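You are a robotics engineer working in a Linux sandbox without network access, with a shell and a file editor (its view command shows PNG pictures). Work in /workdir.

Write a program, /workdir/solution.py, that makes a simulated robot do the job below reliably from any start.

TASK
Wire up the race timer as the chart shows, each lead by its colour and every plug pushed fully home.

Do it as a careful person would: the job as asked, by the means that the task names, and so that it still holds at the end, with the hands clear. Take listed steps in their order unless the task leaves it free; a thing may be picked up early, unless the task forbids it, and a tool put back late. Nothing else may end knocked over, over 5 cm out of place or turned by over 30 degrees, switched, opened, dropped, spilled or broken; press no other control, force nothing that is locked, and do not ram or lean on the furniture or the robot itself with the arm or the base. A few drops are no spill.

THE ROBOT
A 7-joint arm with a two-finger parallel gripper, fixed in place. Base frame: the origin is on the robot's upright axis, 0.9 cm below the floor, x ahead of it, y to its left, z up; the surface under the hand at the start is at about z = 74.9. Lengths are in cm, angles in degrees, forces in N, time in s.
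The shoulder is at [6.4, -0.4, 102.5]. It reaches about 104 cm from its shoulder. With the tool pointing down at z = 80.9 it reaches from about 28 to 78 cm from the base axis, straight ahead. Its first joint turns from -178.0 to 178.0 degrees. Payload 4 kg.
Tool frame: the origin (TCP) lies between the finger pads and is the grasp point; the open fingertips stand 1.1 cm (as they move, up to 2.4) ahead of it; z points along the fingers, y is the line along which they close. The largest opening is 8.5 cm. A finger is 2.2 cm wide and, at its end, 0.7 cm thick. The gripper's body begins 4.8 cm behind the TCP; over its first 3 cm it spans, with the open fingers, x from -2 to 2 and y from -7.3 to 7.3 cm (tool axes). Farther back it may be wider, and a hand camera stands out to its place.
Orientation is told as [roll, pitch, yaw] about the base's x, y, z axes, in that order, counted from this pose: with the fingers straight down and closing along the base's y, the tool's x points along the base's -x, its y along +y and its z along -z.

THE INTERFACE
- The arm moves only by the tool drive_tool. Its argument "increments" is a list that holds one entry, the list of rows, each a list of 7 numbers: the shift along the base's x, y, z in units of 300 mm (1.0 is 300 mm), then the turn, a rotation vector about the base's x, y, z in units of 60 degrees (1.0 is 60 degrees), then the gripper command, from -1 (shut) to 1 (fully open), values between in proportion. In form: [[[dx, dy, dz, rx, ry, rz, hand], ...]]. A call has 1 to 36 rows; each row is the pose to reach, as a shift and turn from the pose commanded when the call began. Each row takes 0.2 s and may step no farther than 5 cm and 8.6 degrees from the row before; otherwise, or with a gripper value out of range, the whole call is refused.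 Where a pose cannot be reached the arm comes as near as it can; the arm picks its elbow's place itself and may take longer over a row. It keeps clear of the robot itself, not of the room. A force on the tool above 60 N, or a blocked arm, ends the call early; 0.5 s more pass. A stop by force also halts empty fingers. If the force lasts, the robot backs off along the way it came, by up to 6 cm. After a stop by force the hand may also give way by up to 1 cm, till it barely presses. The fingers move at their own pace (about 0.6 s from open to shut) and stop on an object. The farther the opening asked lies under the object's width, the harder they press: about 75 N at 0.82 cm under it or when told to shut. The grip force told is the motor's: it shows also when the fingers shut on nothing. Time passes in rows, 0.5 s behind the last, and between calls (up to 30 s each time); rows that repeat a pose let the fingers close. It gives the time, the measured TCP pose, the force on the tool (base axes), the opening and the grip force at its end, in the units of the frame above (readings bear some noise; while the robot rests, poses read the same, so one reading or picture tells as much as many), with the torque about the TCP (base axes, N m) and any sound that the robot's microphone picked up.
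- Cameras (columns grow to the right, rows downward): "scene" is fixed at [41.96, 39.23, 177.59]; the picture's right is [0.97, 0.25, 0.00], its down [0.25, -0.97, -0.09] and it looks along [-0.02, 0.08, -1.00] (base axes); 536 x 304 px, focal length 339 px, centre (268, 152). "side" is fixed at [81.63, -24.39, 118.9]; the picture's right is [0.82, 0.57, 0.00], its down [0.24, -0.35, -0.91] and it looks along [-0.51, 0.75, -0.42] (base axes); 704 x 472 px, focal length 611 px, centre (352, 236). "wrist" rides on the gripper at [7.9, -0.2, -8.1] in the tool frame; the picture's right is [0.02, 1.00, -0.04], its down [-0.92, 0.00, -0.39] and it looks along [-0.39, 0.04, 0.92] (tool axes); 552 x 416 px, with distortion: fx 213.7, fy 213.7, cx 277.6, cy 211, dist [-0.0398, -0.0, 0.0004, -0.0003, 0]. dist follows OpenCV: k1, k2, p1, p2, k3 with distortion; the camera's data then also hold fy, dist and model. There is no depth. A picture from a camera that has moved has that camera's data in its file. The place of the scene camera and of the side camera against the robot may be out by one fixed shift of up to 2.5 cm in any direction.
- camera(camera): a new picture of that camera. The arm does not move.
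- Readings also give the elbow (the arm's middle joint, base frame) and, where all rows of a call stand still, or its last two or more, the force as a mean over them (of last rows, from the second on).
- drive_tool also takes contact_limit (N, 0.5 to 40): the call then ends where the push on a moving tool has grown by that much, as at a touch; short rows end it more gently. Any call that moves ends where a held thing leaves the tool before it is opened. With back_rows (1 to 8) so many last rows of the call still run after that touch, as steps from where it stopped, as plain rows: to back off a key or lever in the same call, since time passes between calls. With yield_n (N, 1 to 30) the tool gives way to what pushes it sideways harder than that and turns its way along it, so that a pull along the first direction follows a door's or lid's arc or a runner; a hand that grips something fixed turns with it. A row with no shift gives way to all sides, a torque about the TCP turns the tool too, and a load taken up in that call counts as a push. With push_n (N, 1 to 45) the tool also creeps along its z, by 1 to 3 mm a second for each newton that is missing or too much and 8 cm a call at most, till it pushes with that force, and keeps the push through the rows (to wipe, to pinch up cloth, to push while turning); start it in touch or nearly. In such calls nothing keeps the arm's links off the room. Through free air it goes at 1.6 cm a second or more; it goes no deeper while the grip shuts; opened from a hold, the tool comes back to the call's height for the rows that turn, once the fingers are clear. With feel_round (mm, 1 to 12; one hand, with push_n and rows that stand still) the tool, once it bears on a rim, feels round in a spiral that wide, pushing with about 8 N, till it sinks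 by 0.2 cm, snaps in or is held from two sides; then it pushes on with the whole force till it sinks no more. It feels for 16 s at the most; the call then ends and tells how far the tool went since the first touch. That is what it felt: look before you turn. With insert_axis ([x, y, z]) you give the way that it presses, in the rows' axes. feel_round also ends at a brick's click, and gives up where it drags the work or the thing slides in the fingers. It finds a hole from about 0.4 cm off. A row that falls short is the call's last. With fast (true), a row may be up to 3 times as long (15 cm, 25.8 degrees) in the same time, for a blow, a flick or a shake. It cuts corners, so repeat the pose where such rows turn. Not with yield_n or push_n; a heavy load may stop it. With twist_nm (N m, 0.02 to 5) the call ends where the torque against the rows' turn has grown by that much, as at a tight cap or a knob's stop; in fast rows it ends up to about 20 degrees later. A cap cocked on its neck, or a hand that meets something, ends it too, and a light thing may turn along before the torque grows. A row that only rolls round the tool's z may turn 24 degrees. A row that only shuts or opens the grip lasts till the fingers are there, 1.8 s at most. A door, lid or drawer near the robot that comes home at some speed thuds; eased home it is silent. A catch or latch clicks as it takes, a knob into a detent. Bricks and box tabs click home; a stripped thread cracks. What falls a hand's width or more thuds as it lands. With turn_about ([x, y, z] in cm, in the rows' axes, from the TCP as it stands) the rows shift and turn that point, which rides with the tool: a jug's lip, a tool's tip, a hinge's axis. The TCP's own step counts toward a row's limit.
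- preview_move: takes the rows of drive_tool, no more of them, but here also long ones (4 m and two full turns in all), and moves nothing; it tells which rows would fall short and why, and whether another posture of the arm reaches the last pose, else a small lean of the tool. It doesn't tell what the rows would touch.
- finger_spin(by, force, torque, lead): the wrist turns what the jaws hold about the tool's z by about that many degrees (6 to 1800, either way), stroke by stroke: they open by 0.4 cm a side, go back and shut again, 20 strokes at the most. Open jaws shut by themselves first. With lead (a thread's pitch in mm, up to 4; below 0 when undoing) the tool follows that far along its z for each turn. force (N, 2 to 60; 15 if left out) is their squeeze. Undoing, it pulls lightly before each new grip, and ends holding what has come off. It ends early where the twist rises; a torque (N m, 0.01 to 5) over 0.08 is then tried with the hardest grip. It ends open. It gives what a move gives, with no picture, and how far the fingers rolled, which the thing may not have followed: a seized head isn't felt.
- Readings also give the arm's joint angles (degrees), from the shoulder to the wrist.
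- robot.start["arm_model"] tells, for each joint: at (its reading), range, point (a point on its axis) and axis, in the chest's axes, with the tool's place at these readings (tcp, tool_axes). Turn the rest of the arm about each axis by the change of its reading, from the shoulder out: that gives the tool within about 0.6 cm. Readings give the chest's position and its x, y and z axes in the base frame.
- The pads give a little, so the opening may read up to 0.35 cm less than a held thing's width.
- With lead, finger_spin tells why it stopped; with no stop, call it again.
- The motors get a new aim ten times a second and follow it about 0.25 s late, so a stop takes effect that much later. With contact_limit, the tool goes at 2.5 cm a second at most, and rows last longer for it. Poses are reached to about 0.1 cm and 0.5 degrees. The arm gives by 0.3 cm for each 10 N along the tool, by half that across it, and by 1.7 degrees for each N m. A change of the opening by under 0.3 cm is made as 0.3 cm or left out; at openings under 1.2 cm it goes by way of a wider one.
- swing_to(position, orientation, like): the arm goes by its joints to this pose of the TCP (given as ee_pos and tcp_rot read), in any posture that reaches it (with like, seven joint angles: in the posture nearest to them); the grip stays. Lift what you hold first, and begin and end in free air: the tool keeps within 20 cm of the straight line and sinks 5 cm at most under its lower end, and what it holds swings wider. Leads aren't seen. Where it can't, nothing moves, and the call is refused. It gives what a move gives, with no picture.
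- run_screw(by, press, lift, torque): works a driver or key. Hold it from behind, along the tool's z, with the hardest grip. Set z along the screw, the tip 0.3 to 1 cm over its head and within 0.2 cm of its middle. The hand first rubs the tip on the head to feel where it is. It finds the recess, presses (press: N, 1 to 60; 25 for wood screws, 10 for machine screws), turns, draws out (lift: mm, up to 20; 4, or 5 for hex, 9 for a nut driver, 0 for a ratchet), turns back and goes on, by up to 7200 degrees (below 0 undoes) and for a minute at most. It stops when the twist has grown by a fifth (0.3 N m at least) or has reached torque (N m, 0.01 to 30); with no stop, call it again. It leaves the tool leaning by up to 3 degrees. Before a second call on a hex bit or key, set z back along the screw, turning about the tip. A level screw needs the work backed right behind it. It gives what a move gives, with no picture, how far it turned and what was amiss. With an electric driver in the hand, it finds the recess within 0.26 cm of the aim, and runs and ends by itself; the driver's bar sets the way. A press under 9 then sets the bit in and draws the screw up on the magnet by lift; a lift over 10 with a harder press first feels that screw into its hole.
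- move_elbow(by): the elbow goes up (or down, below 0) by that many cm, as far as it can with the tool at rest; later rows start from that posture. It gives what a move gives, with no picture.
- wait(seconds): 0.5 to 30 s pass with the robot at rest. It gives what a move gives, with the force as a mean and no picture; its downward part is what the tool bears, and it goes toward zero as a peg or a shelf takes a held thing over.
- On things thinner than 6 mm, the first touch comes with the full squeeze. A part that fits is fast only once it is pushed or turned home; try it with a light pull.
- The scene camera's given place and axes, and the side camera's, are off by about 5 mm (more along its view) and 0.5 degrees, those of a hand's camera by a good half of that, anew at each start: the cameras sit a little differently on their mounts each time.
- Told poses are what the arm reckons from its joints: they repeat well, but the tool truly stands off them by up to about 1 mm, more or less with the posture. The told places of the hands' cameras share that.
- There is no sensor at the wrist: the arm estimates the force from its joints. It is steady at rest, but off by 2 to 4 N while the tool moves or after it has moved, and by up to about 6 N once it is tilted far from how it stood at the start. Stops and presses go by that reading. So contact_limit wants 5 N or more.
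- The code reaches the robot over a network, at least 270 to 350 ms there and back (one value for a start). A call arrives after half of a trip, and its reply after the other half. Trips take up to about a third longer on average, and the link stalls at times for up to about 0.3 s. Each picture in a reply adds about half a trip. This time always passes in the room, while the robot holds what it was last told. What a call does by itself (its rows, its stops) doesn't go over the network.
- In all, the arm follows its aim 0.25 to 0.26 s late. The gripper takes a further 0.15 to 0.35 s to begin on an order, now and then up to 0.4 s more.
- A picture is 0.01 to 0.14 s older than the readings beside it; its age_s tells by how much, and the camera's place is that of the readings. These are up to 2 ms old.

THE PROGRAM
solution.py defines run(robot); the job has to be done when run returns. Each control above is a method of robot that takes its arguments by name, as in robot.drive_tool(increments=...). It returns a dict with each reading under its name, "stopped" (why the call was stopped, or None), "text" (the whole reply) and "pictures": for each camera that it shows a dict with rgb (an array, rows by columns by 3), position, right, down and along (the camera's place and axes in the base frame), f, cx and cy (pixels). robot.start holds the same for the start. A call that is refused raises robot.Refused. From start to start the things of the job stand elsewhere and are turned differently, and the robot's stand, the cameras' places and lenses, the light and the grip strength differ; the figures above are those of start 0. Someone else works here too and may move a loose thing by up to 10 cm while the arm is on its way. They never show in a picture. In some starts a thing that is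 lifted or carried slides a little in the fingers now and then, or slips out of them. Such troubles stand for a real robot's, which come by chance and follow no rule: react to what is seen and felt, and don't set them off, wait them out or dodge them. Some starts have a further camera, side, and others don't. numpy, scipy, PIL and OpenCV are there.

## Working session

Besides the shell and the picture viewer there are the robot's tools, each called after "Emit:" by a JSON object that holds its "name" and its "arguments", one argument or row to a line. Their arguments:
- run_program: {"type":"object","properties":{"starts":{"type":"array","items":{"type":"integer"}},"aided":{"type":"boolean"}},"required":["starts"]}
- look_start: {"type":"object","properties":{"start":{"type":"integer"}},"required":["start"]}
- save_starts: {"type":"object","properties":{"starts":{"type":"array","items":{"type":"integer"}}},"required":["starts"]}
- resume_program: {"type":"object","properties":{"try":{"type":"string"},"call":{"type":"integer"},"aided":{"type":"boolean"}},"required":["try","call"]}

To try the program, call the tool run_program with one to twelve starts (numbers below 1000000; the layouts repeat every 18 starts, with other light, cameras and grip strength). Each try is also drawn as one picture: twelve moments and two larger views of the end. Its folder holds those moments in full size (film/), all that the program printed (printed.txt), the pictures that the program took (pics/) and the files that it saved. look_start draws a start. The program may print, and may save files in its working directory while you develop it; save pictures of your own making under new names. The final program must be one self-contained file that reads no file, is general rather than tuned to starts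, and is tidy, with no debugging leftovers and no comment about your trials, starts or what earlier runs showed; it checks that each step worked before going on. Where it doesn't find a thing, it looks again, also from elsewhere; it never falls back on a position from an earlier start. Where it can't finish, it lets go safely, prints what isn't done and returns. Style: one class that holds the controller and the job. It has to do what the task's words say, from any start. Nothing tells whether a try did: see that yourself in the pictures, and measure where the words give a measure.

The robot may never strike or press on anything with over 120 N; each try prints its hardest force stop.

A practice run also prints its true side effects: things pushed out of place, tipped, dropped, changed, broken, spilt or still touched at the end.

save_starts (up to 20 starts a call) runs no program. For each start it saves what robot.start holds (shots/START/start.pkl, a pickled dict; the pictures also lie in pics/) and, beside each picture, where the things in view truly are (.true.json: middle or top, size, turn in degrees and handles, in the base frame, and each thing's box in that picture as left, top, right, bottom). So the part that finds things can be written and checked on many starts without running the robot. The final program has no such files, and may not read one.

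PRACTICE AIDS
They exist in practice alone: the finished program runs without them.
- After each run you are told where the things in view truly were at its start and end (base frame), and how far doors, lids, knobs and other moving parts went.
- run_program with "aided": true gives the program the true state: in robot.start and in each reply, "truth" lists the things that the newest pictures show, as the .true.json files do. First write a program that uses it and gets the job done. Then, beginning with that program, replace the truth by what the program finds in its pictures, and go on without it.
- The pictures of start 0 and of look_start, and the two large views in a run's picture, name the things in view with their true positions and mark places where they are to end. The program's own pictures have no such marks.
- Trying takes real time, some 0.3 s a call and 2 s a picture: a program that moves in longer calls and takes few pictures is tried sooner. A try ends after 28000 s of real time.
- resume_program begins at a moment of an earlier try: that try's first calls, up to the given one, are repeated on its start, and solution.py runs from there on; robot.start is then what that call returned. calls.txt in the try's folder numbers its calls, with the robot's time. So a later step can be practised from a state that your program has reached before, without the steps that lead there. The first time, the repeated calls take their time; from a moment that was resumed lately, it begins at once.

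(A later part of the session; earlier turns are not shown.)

```bash
cd /workdir && wc -l src/*.py && cat src/a_head.py src/b_arm.py src/c_cam.py
```

```text
  123 src/a_head.py
  255 src/b_arm.py
  110 src/c_cam.py
  185 src/d_row.py
  248 src/e_leads.py
  282 src/f_plan.py
  306 src/g_job.py
    3 src/z_tail.py
 1512 total
"""Wires up the race timer: each lead goes from its unit to the timer socket that the chart gives it.

Lengths are in cm and angles in degrees. A pose is a position and a matrix whose columns are its axes.
A plug's origin is the middle of its body and its z axis points along its pin.
"""
import re
from collections import Counter
from itertools import combinations, permutations, product
from types import SimpleNamespace as Record

import cv2
import numpy as np
from scipy import ndimage
from scipy.optimize import least_squares
from scipy.spatial import cKDTree
from scipy.spatial.transform import Rotation

UP = np.array([0.0, 0.0, 1.0])
TOOL_DOWN = np.diag([-1.0, 1.0, -1.0])

# The row of units: sockets and housings along it, counted from the timer's middle toward the START gate.
SOCKETS = {"GOAL": -35.5, "DISPLAY": -25.5, "D": -15.86, "C": -10.4,
           "B": 10.4, "A": 15.86, "SUPPLY": 25.5, "START": 35.5}
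HOUSINGS = [(-35.5, 3.35, "red"), (-25.5, 4.35, "blue"), (0.0, 18.3, None), (25.5, 3.8, None), (35.5, 3.35, "green")]
HOUSING_HALF_DEPTH, HOUSING_HEIGHT, RING_RADIUS = 4.37, 4.16, 0.97
BENCH_FROM, BENCH_TO, ROUGH_BENCH_HEIGHT = (-13.0, -48.5), (60.0, 59.0), 74.9
ROOM_FROM, ROOM_TO = (-90.0, -75.0), (58.0, 61.0)

# The chart: its lines from the top down, each with its height on the board, its unit and its timer socket.
CHART_LINES = [(24.6, "SUPPLY", "A"), (19.4, "START", "B"), (14.2, "GOAL", "C"), (9.0, "DISPLAY", "D")]
CHART_HALF_WIDTH, CHART_HEIGHT, CHART_SLOPE = 22.0, 32.0, 60.0

# The leads: range of hue, pin length and pin radius by colour, and the plug body that they share.
HUES = {"red": (-30, 19), "yellow": (28, 85), "green": (100, 175), "blue": (195, 255)}
WARM = ("red", "yellow")
PINS = {"red": (3.05, 0.32), "yellow": (1.0, 0.27), "green": (3.05, 0.32), "blue": (1.47, 0.18)}
BODY_HALF, SEAT_GAP = np.array([0.725, 0.725, 1.5]), 0.15
BODY_ROUNDING, SLEEVE_LENGTH, SLEEVE_RADII, CORD_RADIUS = 0.26, 0.85, (0.42, 0.25), 0.19

# The robot's own stand: the arm's column and the camera post, as (x, y, radius, top).
STAND_POSTS = [(6.0, 0.0, 7.0, 108.0), (-5.0, 18.3, 3.0, 200.0)]
FINGER_TIP, FINGER_HALF_WIDTH = 2.38, 1.1
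WIDE, OPEN, NARROW, HOLDING = 7.0, 2.8, 2.1, 1.5
APPROACH, LIFT, RETREAT = 4.0, 3.0, 4.0

# What it costs to plug in with the pin at each slant to the fingers: at a small one the camera is in the cord's way.
SLANT_COSTS = {30: 5.0, 40: 3.5, 50: 1.8, 58: 0.6, 65: 0.0, 72: 0.0, 78: 0.6, 83: 1.5, 88: 3.0}

# Where the hand camera looks for a lead: along the row, beyond it, from which side and how much from the front.
SEARCH_VIEWS = [(0, 0, -50, 25), (0, 0, 0, 42), (0, 0, 50, 20), (14, 0, 20, 25), (-14, 0, -20, 25), (0, -9, 0, 5),
                (16, 6, 50, 40), (-16, 6, -50, 40), (8, -10, -40, 15), (-8, -10, 40, 15)]


class RaceTimerJob:
    """The controller and the job."""

    def __init__(self, robot):
        self.robot = robot
        self.random = np.random.default_rng(0)
        self.reading = robot.start
        self.aim_position, self.aim_axes = self.measured_pose()
        self.opening = min(float(robot.start["grip_width"]), 8.5)
        self.read_arm_model()
        self.read_hand_camera()
        self.bench = ROUGH_BENCH_HEIGHT
        self.grey = np.ones(3)
        self.row = None
        self.chart = None
        self.sockets = {}
        self.wiring = {}
        self.seated = {}
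        self.seated_axes = {}
        self.doubtful = set()
        self.snapped = False
        self.tried = Counter()
        self.lead_points = {colour: np.zeros((0, 3)) for colour in HUES}

    # ------------------------------------------------------------------ geometry

    @staticmethod
    def unit(vectors):
        return vectors / np.maximum(np.linalg.norm(vectors, axis=-1, keepdims=True), 1e-9)

    @staticmethod
    def level(azimuth):
        """The level direction with this azimuth."""
        angle = np.radians(azimuth)
        return np.stack([np.cos(angle), np.sin(angle), np.zeros_like(angle)], -1)

    @staticmethod
    def azimuth(vectors):
        return np.degrees(np.arctan2(vectors[..., 1], vectors[..., 0]))

    @staticmethod
    def wrap(angle):
        return (angle + 180.0) % 360.0 - 180.0

    @staticmethod
    def turn(axis, angle):
        """Rotation matrices about the coordinate axis with this index."""
        angle = np.radians(angle)
        i, j = (axis + 1) % 3, (axis + 2) % 3
        matrix = np.zeros(np.shape(angle) + (3, 3))
        matrix[..., axis, axis] = 1.0
        matrix[..., i, i] = matrix[..., j, j] = np.cos(angle)
        matrix[..., j, i] = np.sin(angle)
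        matrix[..., i, j] = -np.sin(angle)
        return matrix

    @staticmethod
    def apply(matrices, vectors):
        return np.einsum("...ij,...j->...i", matrices, vectors)

    @staticmethod
    def box_distance(points, half):
        """Signed distance from a box about the origin."""
        over = np.abs(points) - half
        return np.linalg.norm(np.maximum(over, 0.0), axis=-1) + np.minimum(over.max(-1), 0.0)

    def leaning(self, heading, tilt):
        """Tool axes with the fingers raised by tilt from straight down toward heading, the camera on that side."""
        return self.turn(2, heading) @ self.turn(1, -np.asarray(tilt, float)) @ np.diag([1.0, -1.0, -1.0])

    # ------------------------------------------------------------------ kinematics

    def read_arm_model(self):
        """Takes the link lengths from the arm model, by turning every joint back to zero."""
        model = self.robot.start["arm_model"]
        points = np.array(list(model["point"]) + [model["tcp"]], float)
        axes = self.unit(np.array(model["axis"], float))
        for j in range(7):
            back = Rotation.from_rotvec(-np.radians(model["at"][j]) * axes[j]).as_matrix()
            points[j + 1:] = (points[j + 1:] - points[j]) @ back.T + points[j]
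            axes[j + 1:] = axes[j + 1:] @ back.T
        self.shoulder = np.array(self.robot.start["chest position"]) + [points[0, 0], points[0, 1], points[1, 2]]
        self.upper_arm = np.array([0.0, points[2, 1] - points[0, 1], points[3, 2] - points[1, 2]])
        self.forearm = np.array([0.0, points[5, 1] - points[2, 1], points[5, 2] - points[3, 2]])
        self.hand_length = points[7, 2] - points[5, 2]
        self.joint_range = np.array(model["range"], float)

    def forward(self, joints):
        """Tool position, tool axes and elbow for these joint angles."""
        upper = self.turn(2, joints[..., 0]) @ self.turn(1, joints[..., 1])
        lower = upper @ self.turn(2, -joints[..., 2]) @ self.turn(1, joints[..., 3])
        axes = lower @ self.turn(2, -joints[..., 4]) @ self.turn(1, joints[..., 5]) @ self.turn(2, 180 - joints[..., 6])
        elbow = self.shoulder + upper @ self.upper_arm
        return elbow + lower @ self.forearm + axes[..., 2] * self.hand_length, axes, elbow

    def inverse(self, position, axes, swivel, flip):
        """Joint angles for a pose, given the third joint and the sign of the sixth; NaN where out of reach."""
        reach = position - axes[..., 2] * self.hand_length - self.shoulder
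        (_, e, a), (_, f, b) = self.upper_arm, self.forearm
        q3 = np.radians(swivel)
        along, across = 2 * a * b, -2 * e * b * np.sin(q3)
        rest = (reach ** 2).sum(-1) - (a * a + b * b + e * e + f * f + 2 * e * f * np.cos(q3))
        with np.errstate(invalid="ignore"):
            q4 = np.degrees(np.arctan2(across, along) + np.arccos(rest / np.hypot(along, across)))
            bend = self.turn(2, -np.asarray(swivel, float)) @ self.turn(1, q4)
            arm = self.upper_arm + bend @ self.forearm
            q2 = np.degrees(np.arccos(reach[..., 2] / np.hypot(arm[..., 0], arm[..., 2]))
                            - np.arctan2(arm[..., 0], arm[..., 2]))
            q1 = self.wrap(self.azimuth(reach) - self.azimuth(self.apply(self.turn(1, q2), arm)))
            hand = np.swapaxes(self.turn(2, q1) @ self.turn(1, q2) @ bend, -1, -2) @ axes
            q5 = -np.degrees(np.arctan2(flip * hand[..., 1, 2], flip * hand[..., 0, 2]))
            q6 = flip * np.degrees(np.arccos(np.clip(hand[..., 2, 2], -1, 1)))
            q7 = -np.degrees(np.arctan2(-flip * hand[..., 2, 1], flip * hand[..., 2, 0]))
        return np.stack(np.broadcast_arrays(q1, q2, np.asarray(swivel, float), q4, q5, q6, q7), -1)

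    def inverse_near(self, position, axes, near):
        """Joint angles for a pose in the posture that is nearest to the given one."""
        first, second = (self.inverse(position, axes, near[..., 2], flip) for flip in (1, -1))
        nearer = np.abs(first - near).sum(-1) < np.abs(second - near).sum(-1)
        return np.where(nearer[..., None], first, second)

    def joint_room(self, joints):
        """Degrees left to the nearest joint stop; a stretched elbow counts as one."""
        room = np.minimum(joints - self.joint_range[:, 0], self.joint_range[:, 1] - joints).min(-1)
        return np.nan_to_num(np.minimum(room, joints[..., 3] - 12.0), nan=-99.0)

    # ------------------------------------------------------------------ clearance

    def hand_spheres(self, opening):
        """The hand as spheres in the tool frame: x, y, z, radius and the extra room that each should have."""
        inner = opening / 2
        finger = [(x, inner + 0.35, z, 0.35, 0.0) for x in (-0.8, 0.0, 0.8) for z in (2.05, 1.35, 0.5, -0.6)]
        finger += [(x, inner + 0.95, z, 0.45, 0.0) for x in (-0.4, 0.4) for z in (1.3, 0.4, -0.6)]
        finger += [(0.0, inner + 1.2, -2.3, 1.3, 0.1), (0.0, inner + 2.3, -2.7, 1.1, 0.1),
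                   (0.0, inner * 0.6 + 3.9, -4.4, 0.9, 0.2), (0.0, inner * 0.3 + 5.0, -5.7, 0.9, 0.2),
                   (0.0, 5.7, -7.1, 1.4, 0.2), (0.0, inner * 0.6 + 1.2, -5.2, 1.8, 0.2), (0.0, 2.5, -8.0, 2.0, 0.2),
                   (6.2, 3.3, -15.6, 1.6, 0.5), (-4.5, 0.8, -9.5, 1.4, 0.3), (-4.5, 0.8, -11.3, 1.4, 0.3)]
        middle = [(0.0, 0.0, z, 4.0, 0.4) for z in (-12.8, -16.0, -19.5, -23.0)]
        middle += [(0.0, 0.0, -27.0, 5.5, 0.8), (6.2, 0.0, -15.6, 1.6, 0.5), (5.5, 0.0, -11.5, 1.0, 0.3),
                   (*(self.lens_position + [0.5, 0.0, -1.9]), 2.0, 0.4)]
        return np.array(finger + [(x, -y, z, r, room) for x, y, z, r, room in finger] + middle)

    @staticmethod
    def finger_height(position, axes, opening=HOLDING):
        """The height of the fingers' lowest corner."""
        return (position[..., 2] + axes[..., 2, 2] * FINGER_TIP - np.abs(axes[..., 2, 0]) * FINGER_HALF_WIDTH
                - np.abs(axes[..., 2, 1]) * (opening / 2 + 0.6))

    def housing_gap(self, points):
        local = (points - self.row.origin) @ self.row.axes
        return np.min([self.box_distance(local - middle, half) for middle, half, _ in self.row.boxes], 0)

    def bench_gap(self, points):
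        """Distance from the bench; in front of its edge there is some room below."""
        above = points[..., 2] - self.bench
        if not self.row:
            return above
        before = BENCH_FROM[0] - 1.5 - (points - self.row.origin) @ self.row.away
        return np.minimum(np.hypot(above, np.maximum(before, 0.0)), above + np.clip(before, 0.0, 5.0))

    def chart_gap(self, points):
        """Distance from the chart, taken as a wedge that includes its stand."""
        local = (points - self.chart.origin) @ self.chart.axes
        outside = np.stack([np.abs(local[..., 0]) - self.chart.half_width, local[..., 2],
                            points[..., 2] - self.bench - 29.0], -1)
        return np.linalg.norm(np.maximum(outside, 0.0), axis=-1) + np.minimum(outside.max(-1), 0.0)

    def solid_gap(self, points):
        """Distance from the units, the seated plugs, the chart, the walls and the robot's stand."""
        gap = np.full(points.shape[:-1], 99.0)
        plugs = [(*self.sockets[name][:2], 1.0, self.sockets[name][2] + 4.2) for name in self.seated]
        for x, y, radius, top in STAND_POSTS + plugs:
            gap = np.minimum(gap, np.maximum(np.hypot(points[..., 0] - x, points[..., 1] - y) - radius,
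                                             points[..., 2] - top))
        if self.row:
            local = (points - self.row.origin) @ self.row.axes[:, :2]
            gap = np.min([gap, self.housing_gap(points), np.minimum(local - ROOM_FROM, ROOM_TO - local).min(-1)], 0)
        if self.chart:
            gap = np.minimum(gap, self.chart_gap(points) - 0.8)
        return gap

    def hand_gaps(self, position, axes, opening, leads):
        """The hand's least distance from solid things and from the given points of leads."""
        spheres = self.hand_spheres(opening)
        centres = position[..., None, :] + spheres[:, :3] @ np.swapaxes(axes, -1, -2)
        radii = spheres[:, 3] + spheres[:, 4]
        above = self.bench_gap(centres) + np.where(spheres[:, 4] > 0, 0.0, 0.6)
        solid = (np.minimum(self.solid_gap(centres), above) - radii).min(-1)
        return solid, self.lead_gap(centres, radii, leads)

    @staticmethod
    def lead_gap(centres, radii, leads):
        if len(leads) == 0:
            return np.full(centres.shape[:-2], 9.0)
        distance = cKDTree(leads).query(np.nan_to_num(centres), distance_upper_bound=9.0)[0]
        return np.minimum((distance - radii).min(-1), 9.0)

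    def arm_gap(self, joints):
        """The least distance of the arm's links from solid things."""
        position, axes, elbow = self.forward(joints)
        wrist = position - axes[..., 2] * self.hand_length
        centres = np.stack([self.shoulder + (elbow - self.shoulder) * t for t in (0.5, 0.65, 0.8)]
                           + [elbow + (wrist - elbow) * t for t in np.linspace(0, 1, 6)], -2)
        gap = np.minimum(self.solid_gap(centres), self.bench_gap(centres)) - 7.0
        return np.nan_to_num(gap.min(-1), nan=-99.0)

    def posture_gaps(self, joints, opening, leads):
        position, axes, _ = self.forward(joints)
        solid, soft = self.hand_gaps(position, axes, opening, leads)
        return np.fmin(solid, self.arm_gap(joints)), soft

    def leads_except(self, colour=None):
        return np.vstack([points for name, points in self.lead_points.items() if name != colour])

    def keep_out(self, colour=None):
        """The points of the other leads, with the cord that must stand up from each of their seated plugs."""
        columns = [self.sockets[name] + np.outer(np.arange(4, 11), UP) for name in self.seated
                   if self.seated[name] != colour]
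        return np.vstack(columns + [self.leads_except(colour)])

    # ------------------------------------------------------------------ motion

    def measured_pose(self):
        axes = Rotation.from_euler("xyz", self.reading["tcp_rot"], degrees=True).as_matrix() @ TOOL_DOWN
        return np.array(self.reading["ee_pos"], float), axes

    def joints(self):
        return np.array(self.reading["joint angles"], float)

    def force(self):
        return np.array(self.reading["wrist_force"], float)

    def listen(self, reply):
        """A plug snaps as it goes home and pops as it comes loose; a pop may be that of any plug near the hand."""
        for sound in re.findall("snap|pop", str(reply.get("heard"))):
            self.snapped = sound == "snap"
            if not self.snapped:
                self.doubtful |= {name for name in self.seated
                                  if np.linalg.norm((self.sockets[name] - self.aim_position)[:2]) < 30}
        return reply

    def drive(self, position=None, axes=None, opening=None, step=2.0, rest=0, **options):
        """Moves the tool in a straight line; tells whether it went all the way."""
        position = self.aim_position if position is None else position
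        axes = self.aim_axes if axes is None else axes
        self.opening = self.opening if opening is None else opening
        shift = position - self.aim_position
        spin = Rotation.from_matrix(axes @ self.aim_axes.T).as_rotvec(degrees=True)
        count = min(int(max(np.linalg.norm(shift) / step, np.linalg.norm(spin) / 5.0)) + 1, 36 - rest)
        shares = list(np.arange(1, count + 1) / count) + [1.0] * rest
        rows = [np.r_[shift * share / 30.0, spin * share / 60.0, self.opening / 4.25 - 1.0].tolist() for share in shares]
        self.reading = self.listen(self.robot.drive_tool(increments=[rows], **options))
        stopped = self.reading["stopped"] or ""
        if "on the row's line" in stopped:
            share = np.clip((self.measured_pose()[0] - self.aim_position) @ shift / max(shift @ shift, 1e-9), 0, 1)
            self.aim_position = self.aim_position + shift * share
            self.aim_axes = Rotation.from_rotvec(spin * share, degrees=True).as_matrix() @ self.aim_axes
            return False
        if stopped or "push_n" in options or "out of reach" in self.reading["text"]:
            self.aim_position, self.aim_axes = self.measured_pose()
            return False
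        self.aim_position, self.aim_axes = position, axes
        return True

    def swing(self, joints):
        """Moves the arm by its joints; tells whether it arrived."""
        position, axes, _ = self.forward(joints)
        angles = Rotation.from_matrix(axes @ TOOL_DOWN).as_euler("xyz", degrees=True)
        try:
            self.reading = self.listen(self.robot.swing_to(position=position.tolist(), orientation=angles.tolist(),
                                                           like=joints.tolist()))
        except self.robot.Refused:
            return False
        arrived = not self.reading["stopped"] and np.linalg.norm(self.measured_pose()[0] - position) < 0.6
        self.aim_position, self.aim_axes = (position, axes) if arrived else self.measured_pose()
        return arrived

    @staticmethod
    def between(corners, count):
        """Evenly spaced points on each leg of a path."""
        shares = np.linspace(0, 1, count)[:, None]
        return np.concatenate([a + (b - a) * shares for a, b in zip(corners[:-1], corners[1:])])

    def backed_off(self, joints):
        """The posture with the hand drawn back along its fingers, in a list that is empty where there is none."""
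        position, axes, _ = self.forward(joints)
        drawn = self.inverse_near(position - np.outer((7.0, 4.0), axes[:, 2]), axes, joints)
        return list(drawn[(self.joint_room(drawn) > 3) & (np.abs(drawn - joints).max(-1) < 40)][:1])

    def travel(self, goal):
        """Takes the empty hand to a posture, by a detour where something is in between."""
        start, leads, shoulder = self.joints(), self.keep_out(), np.eye(7)[1]
        routes = []
        for first, last in product(([start], [start] + self.backed_off(start)), ([goal], self.backed_off(goal) + [goal])):
            a, b = first[-1], last[0]
            routes += [first + last] + [first + [(a + b) / 2 - shoulder * lift] + last for lift in (8, 16, 26)]
            routes += [first + [end - shoulder * lift for end, lift in zip((a, b), lifts) if lift] + last
                       for lifts in ((10, 0), (0, 10), (10, 10), (20, 10), (10, 20), (22, 22))]
        routes.sort(key=len)
        routes += [[start, start - shoulder * 15, (start + goal) / 2 - shoulder * 25 + detour, goal - shoulder * 15, goal]
                   for detour in self.random.normal(size=(30, 7)) * [25, 10, 0, 20, 0, 0, 0]]
        end_solid, end_soft = self.posture_gaps(np.array([start, goal]), self.opening, leads)
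        best, best_lack = None, np.inf
        for route in routes:
            joints = self.between(route, 24)
            solid, soft = self.posture_gaps(joints, self.opening, leads)
            beyond = np.maximum(np.abs(joints[:, None] - [start, goal]).max(-1) - 5.0, 0.0) * 0.1
            if (self.joint_room(joints).min() < min(2.0, self.joint_room(start))
                    or (solid < np.minimum((end_solid - 0.15 + beyond).min(-1), 1.5)).any()):
                continue
            lack = (np.minimum((end_soft - 0.3 + beyond).min(-1), 2.0) - soft).max()
            if lack < best_lack - 0.2:
                best, best_lack = route, lack
            if lack <= 0:
                break
        if best is None:
            return False
        for origin, corner in zip(best[:-1], best[1:]):
            stops = np.linspace(origin, corner, int(np.abs(corner - origin)[:6].max() / 60.0) + 2)
            for last, stop in zip(stops[:-1], stops[1:]):
                if not self.swing(stop):
                    self.swing(last)
                    return False
        return True

    # ------------------------------------------------------------------ cameras

    def read_hand_camera(self):
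        """Notes where the hand camera sits on the tool and which way each of its pixels looks."""
        self.mount_error = np.zeros(6)
        view = self.make_view(self.robot.start["pictures"]["wrist"])
        position, axes = self.measured_pose()
        self.lens_position = axes.T @ (view.position - position)
        height, width = view.rgb.shape[:2]
        pixels = np.stack(np.meshgrid(np.arange(width), np.arange(height)), -1).astype(float)
        matrix = np.array([[view.focal[0], 0, view.centre[0]], [0, view.focal[1], view.centre[1]], [0, 0, 1]])
        flat = cv2.undistortPointsIter(pixels.reshape(-1, 1, 2), matrix, view.distortion, None, None, (3, 20, 1e-6))
        self.pixel_rays = self.unit(np.dstack([flat.reshape(height, width, 2), np.ones((height, width))]))

    def make_view(self, picture):
        axes = Rotation.from_matrix(np.array([picture["right"], picture["down"], picture["along"]], float).T).as_matrix()
        view = Record(rgb=np.asarray(picture["rgb"]), told=(np.array(picture["position"], float), axes),
                      focal=np.array([picture["f"], picture.get("fy", picture["f"])], float),
                      centre=np.array([picture["cx"], picture["cy"]]) - 0.5,
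                      distortion=np.array(picture.get("dist", np.zeros(5)), float),
                      tool=self.measured_pose(), opening=float(self.reading["grip_width"]), layers=None)
        self.place_view(view, self.mount_error)
        return view

    @staticmethod
    def place_view(view, error):
        position, axes = view.told
        view.position = position + axes @ error[:3]
        view.axes = axes @ Rotation.from_rotvec(error[3:], degrees=True).as_matrix()

    def photo(self):
        return self.make_view(self.listen(self.robot.camera(camera="wrist"))["pictures"]["wrist"])

    @staticmethod
    def project(view, points):
        """Pixels and depths of points; those behind the camera or far beside it come out off the picture."""
        local = (points - view.position) @ view.axes
        depth = np.maximum(local[..., 2], 1e-3)
        x, y = local[..., 0] / depth, local[..., 1] / depth
        square = np.minimum(x * x + y * y, 4.0)
        k1, k2, p1, p2, k3 = view.distortion
        gain = 1 + square * (k1 + square * (k2 + square * k3))
        pixels = np.stack([x * gain + 2 * p1 * x * y + p2 * (square + 2 * x * x),
                           y * gain + p1 * (square + 2 * y * y) + 2 * p2 * x * y], -1) * view.focal + view.centre
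        return np.where((square < 4.0)[..., None], pixels, -99.0), depth

    @staticmethod
    def in_picture(view, pixels, border=0):
        size = np.array(view.rgb.shape[1::-1])
        return ((pixels >= border) & (pixels <= size - 1 - border)).all(-1)

    @staticmethod
    def sample(image, pixels):
        """The image's values at a two-dimensional array of pixels."""
        return cv2.remap(image, pixels.astype(np.float32), None, cv2.INTER_LINEAR, borderMode=cv2.BORDER_REPLICATE)

    def look_at(self, target, distance, earlier=(), spread=1.0, wish=None, colour=None):
        """Takes a picture of a point from a free spot: from a new side, or with the tool near the wished axes."""
        count = 500
        uniform = self.random.uniform
        axes = (self.leaning(self.azimuth(target - self.shoulder) + uniform(-80, 80, count), uniform(-15, 55, count))
                @ self.turn(0, uniform(-25, 25, count)))
        sight = (self.turn(1, -8 + spread * uniform(-12, 12, count))
                 @ self.turn(0, spread * uniform(-30, 30, count)))[..., 2]
        ranges = distance * uniform(1.0, 1.5, count)
        position = target - self.apply(axes, self.lens_position + sight * ranges[:, None])
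        joints = self.inverse_near(position, axes, np.array([0, 0, 0, 0, 0, 60, 0.0]))
        usable = self.joint_room(joints) > 4
        joints, axes, ranges, sight = joints[usable], axes[usable], ranges[usable], self.apply(axes, sight)[usable]
        solid, soft = self.posture_gaps(joints, self.opening, self.keep_out())
        slant = np.degrees(np.arccos(-sight[:, 2]))
        score = (-0.15 * np.abs(joints - self.joints()).max(-1) - 25 * (ranges / distance - 1)
                 - np.maximum(slant - 42, 0) - 15 * np.maximum(3 - soft, 0))
        if wish is not None:
            score -= np.degrees(Rotation.from_matrix(axes @ wish.T).magnitude())
        elif earlier:
            before = self.unit(target - np.array([view.position for view in earlier]))
            score += np.minimum(np.degrees(np.arccos(np.clip(sight @ before.T, -1, 1))).min(-1), 42)
        else:
            score -= 0.5 * slant
        if colour:
            score -= 60 * self.hidden_share(target, target - sight * ranges[:, None], colour)
        for best in [k for k in np.argsort(-score) if solid[k] > 2.0][:4]:
            if self.travel(joints[best]):
                return self.photo()
        return self.photo()

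    def housing_hits(self, origins, rays, grown=0.0):
        """For each housing, how far along the rays it is met; infinite where it is missed."""
        start = (origins - self.row.origin) @ self.row.axes
        way = rays @ self.row.axes
        inverse = 1.0 / np.where(np.abs(way) < 1e-9, 1e-9, way)
        hits = []
        for middle, half, _ in self.row.boxes:
            centre, slack = (middle - start) * inverse, (half + grown) * np.abs(inverse)
            enter, leave = (centre - slack).max(-1), (centre + slack).min(-1)
            hits.append(np.where((enter < leave) & (leave > 0), enter, np.inf))
        return hits

    def hidden_share(self, target, eyes, colour):
        """How much of a plug at the target is behind a housing, or in front of one of its colour, from each eye."""
        points = target + np.array(list(product((-1.5, 0, 1.5), (-1.5, 0, 1.5), (0.0,))))
        offsets = points - eyes[:, None]
        hits = self.housing_hits(eyes[:, None], self.unit(offsets))
        hidden = np.min(hits, 0) < np.linalg.norm(offsets, axis=-1)
        for hit, (_, _, paint) in zip(hits, self.row.boxes):
            if paint == colour:
                hidden |= np.isfinite(hit)
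        return hidden.mean(-1)
```

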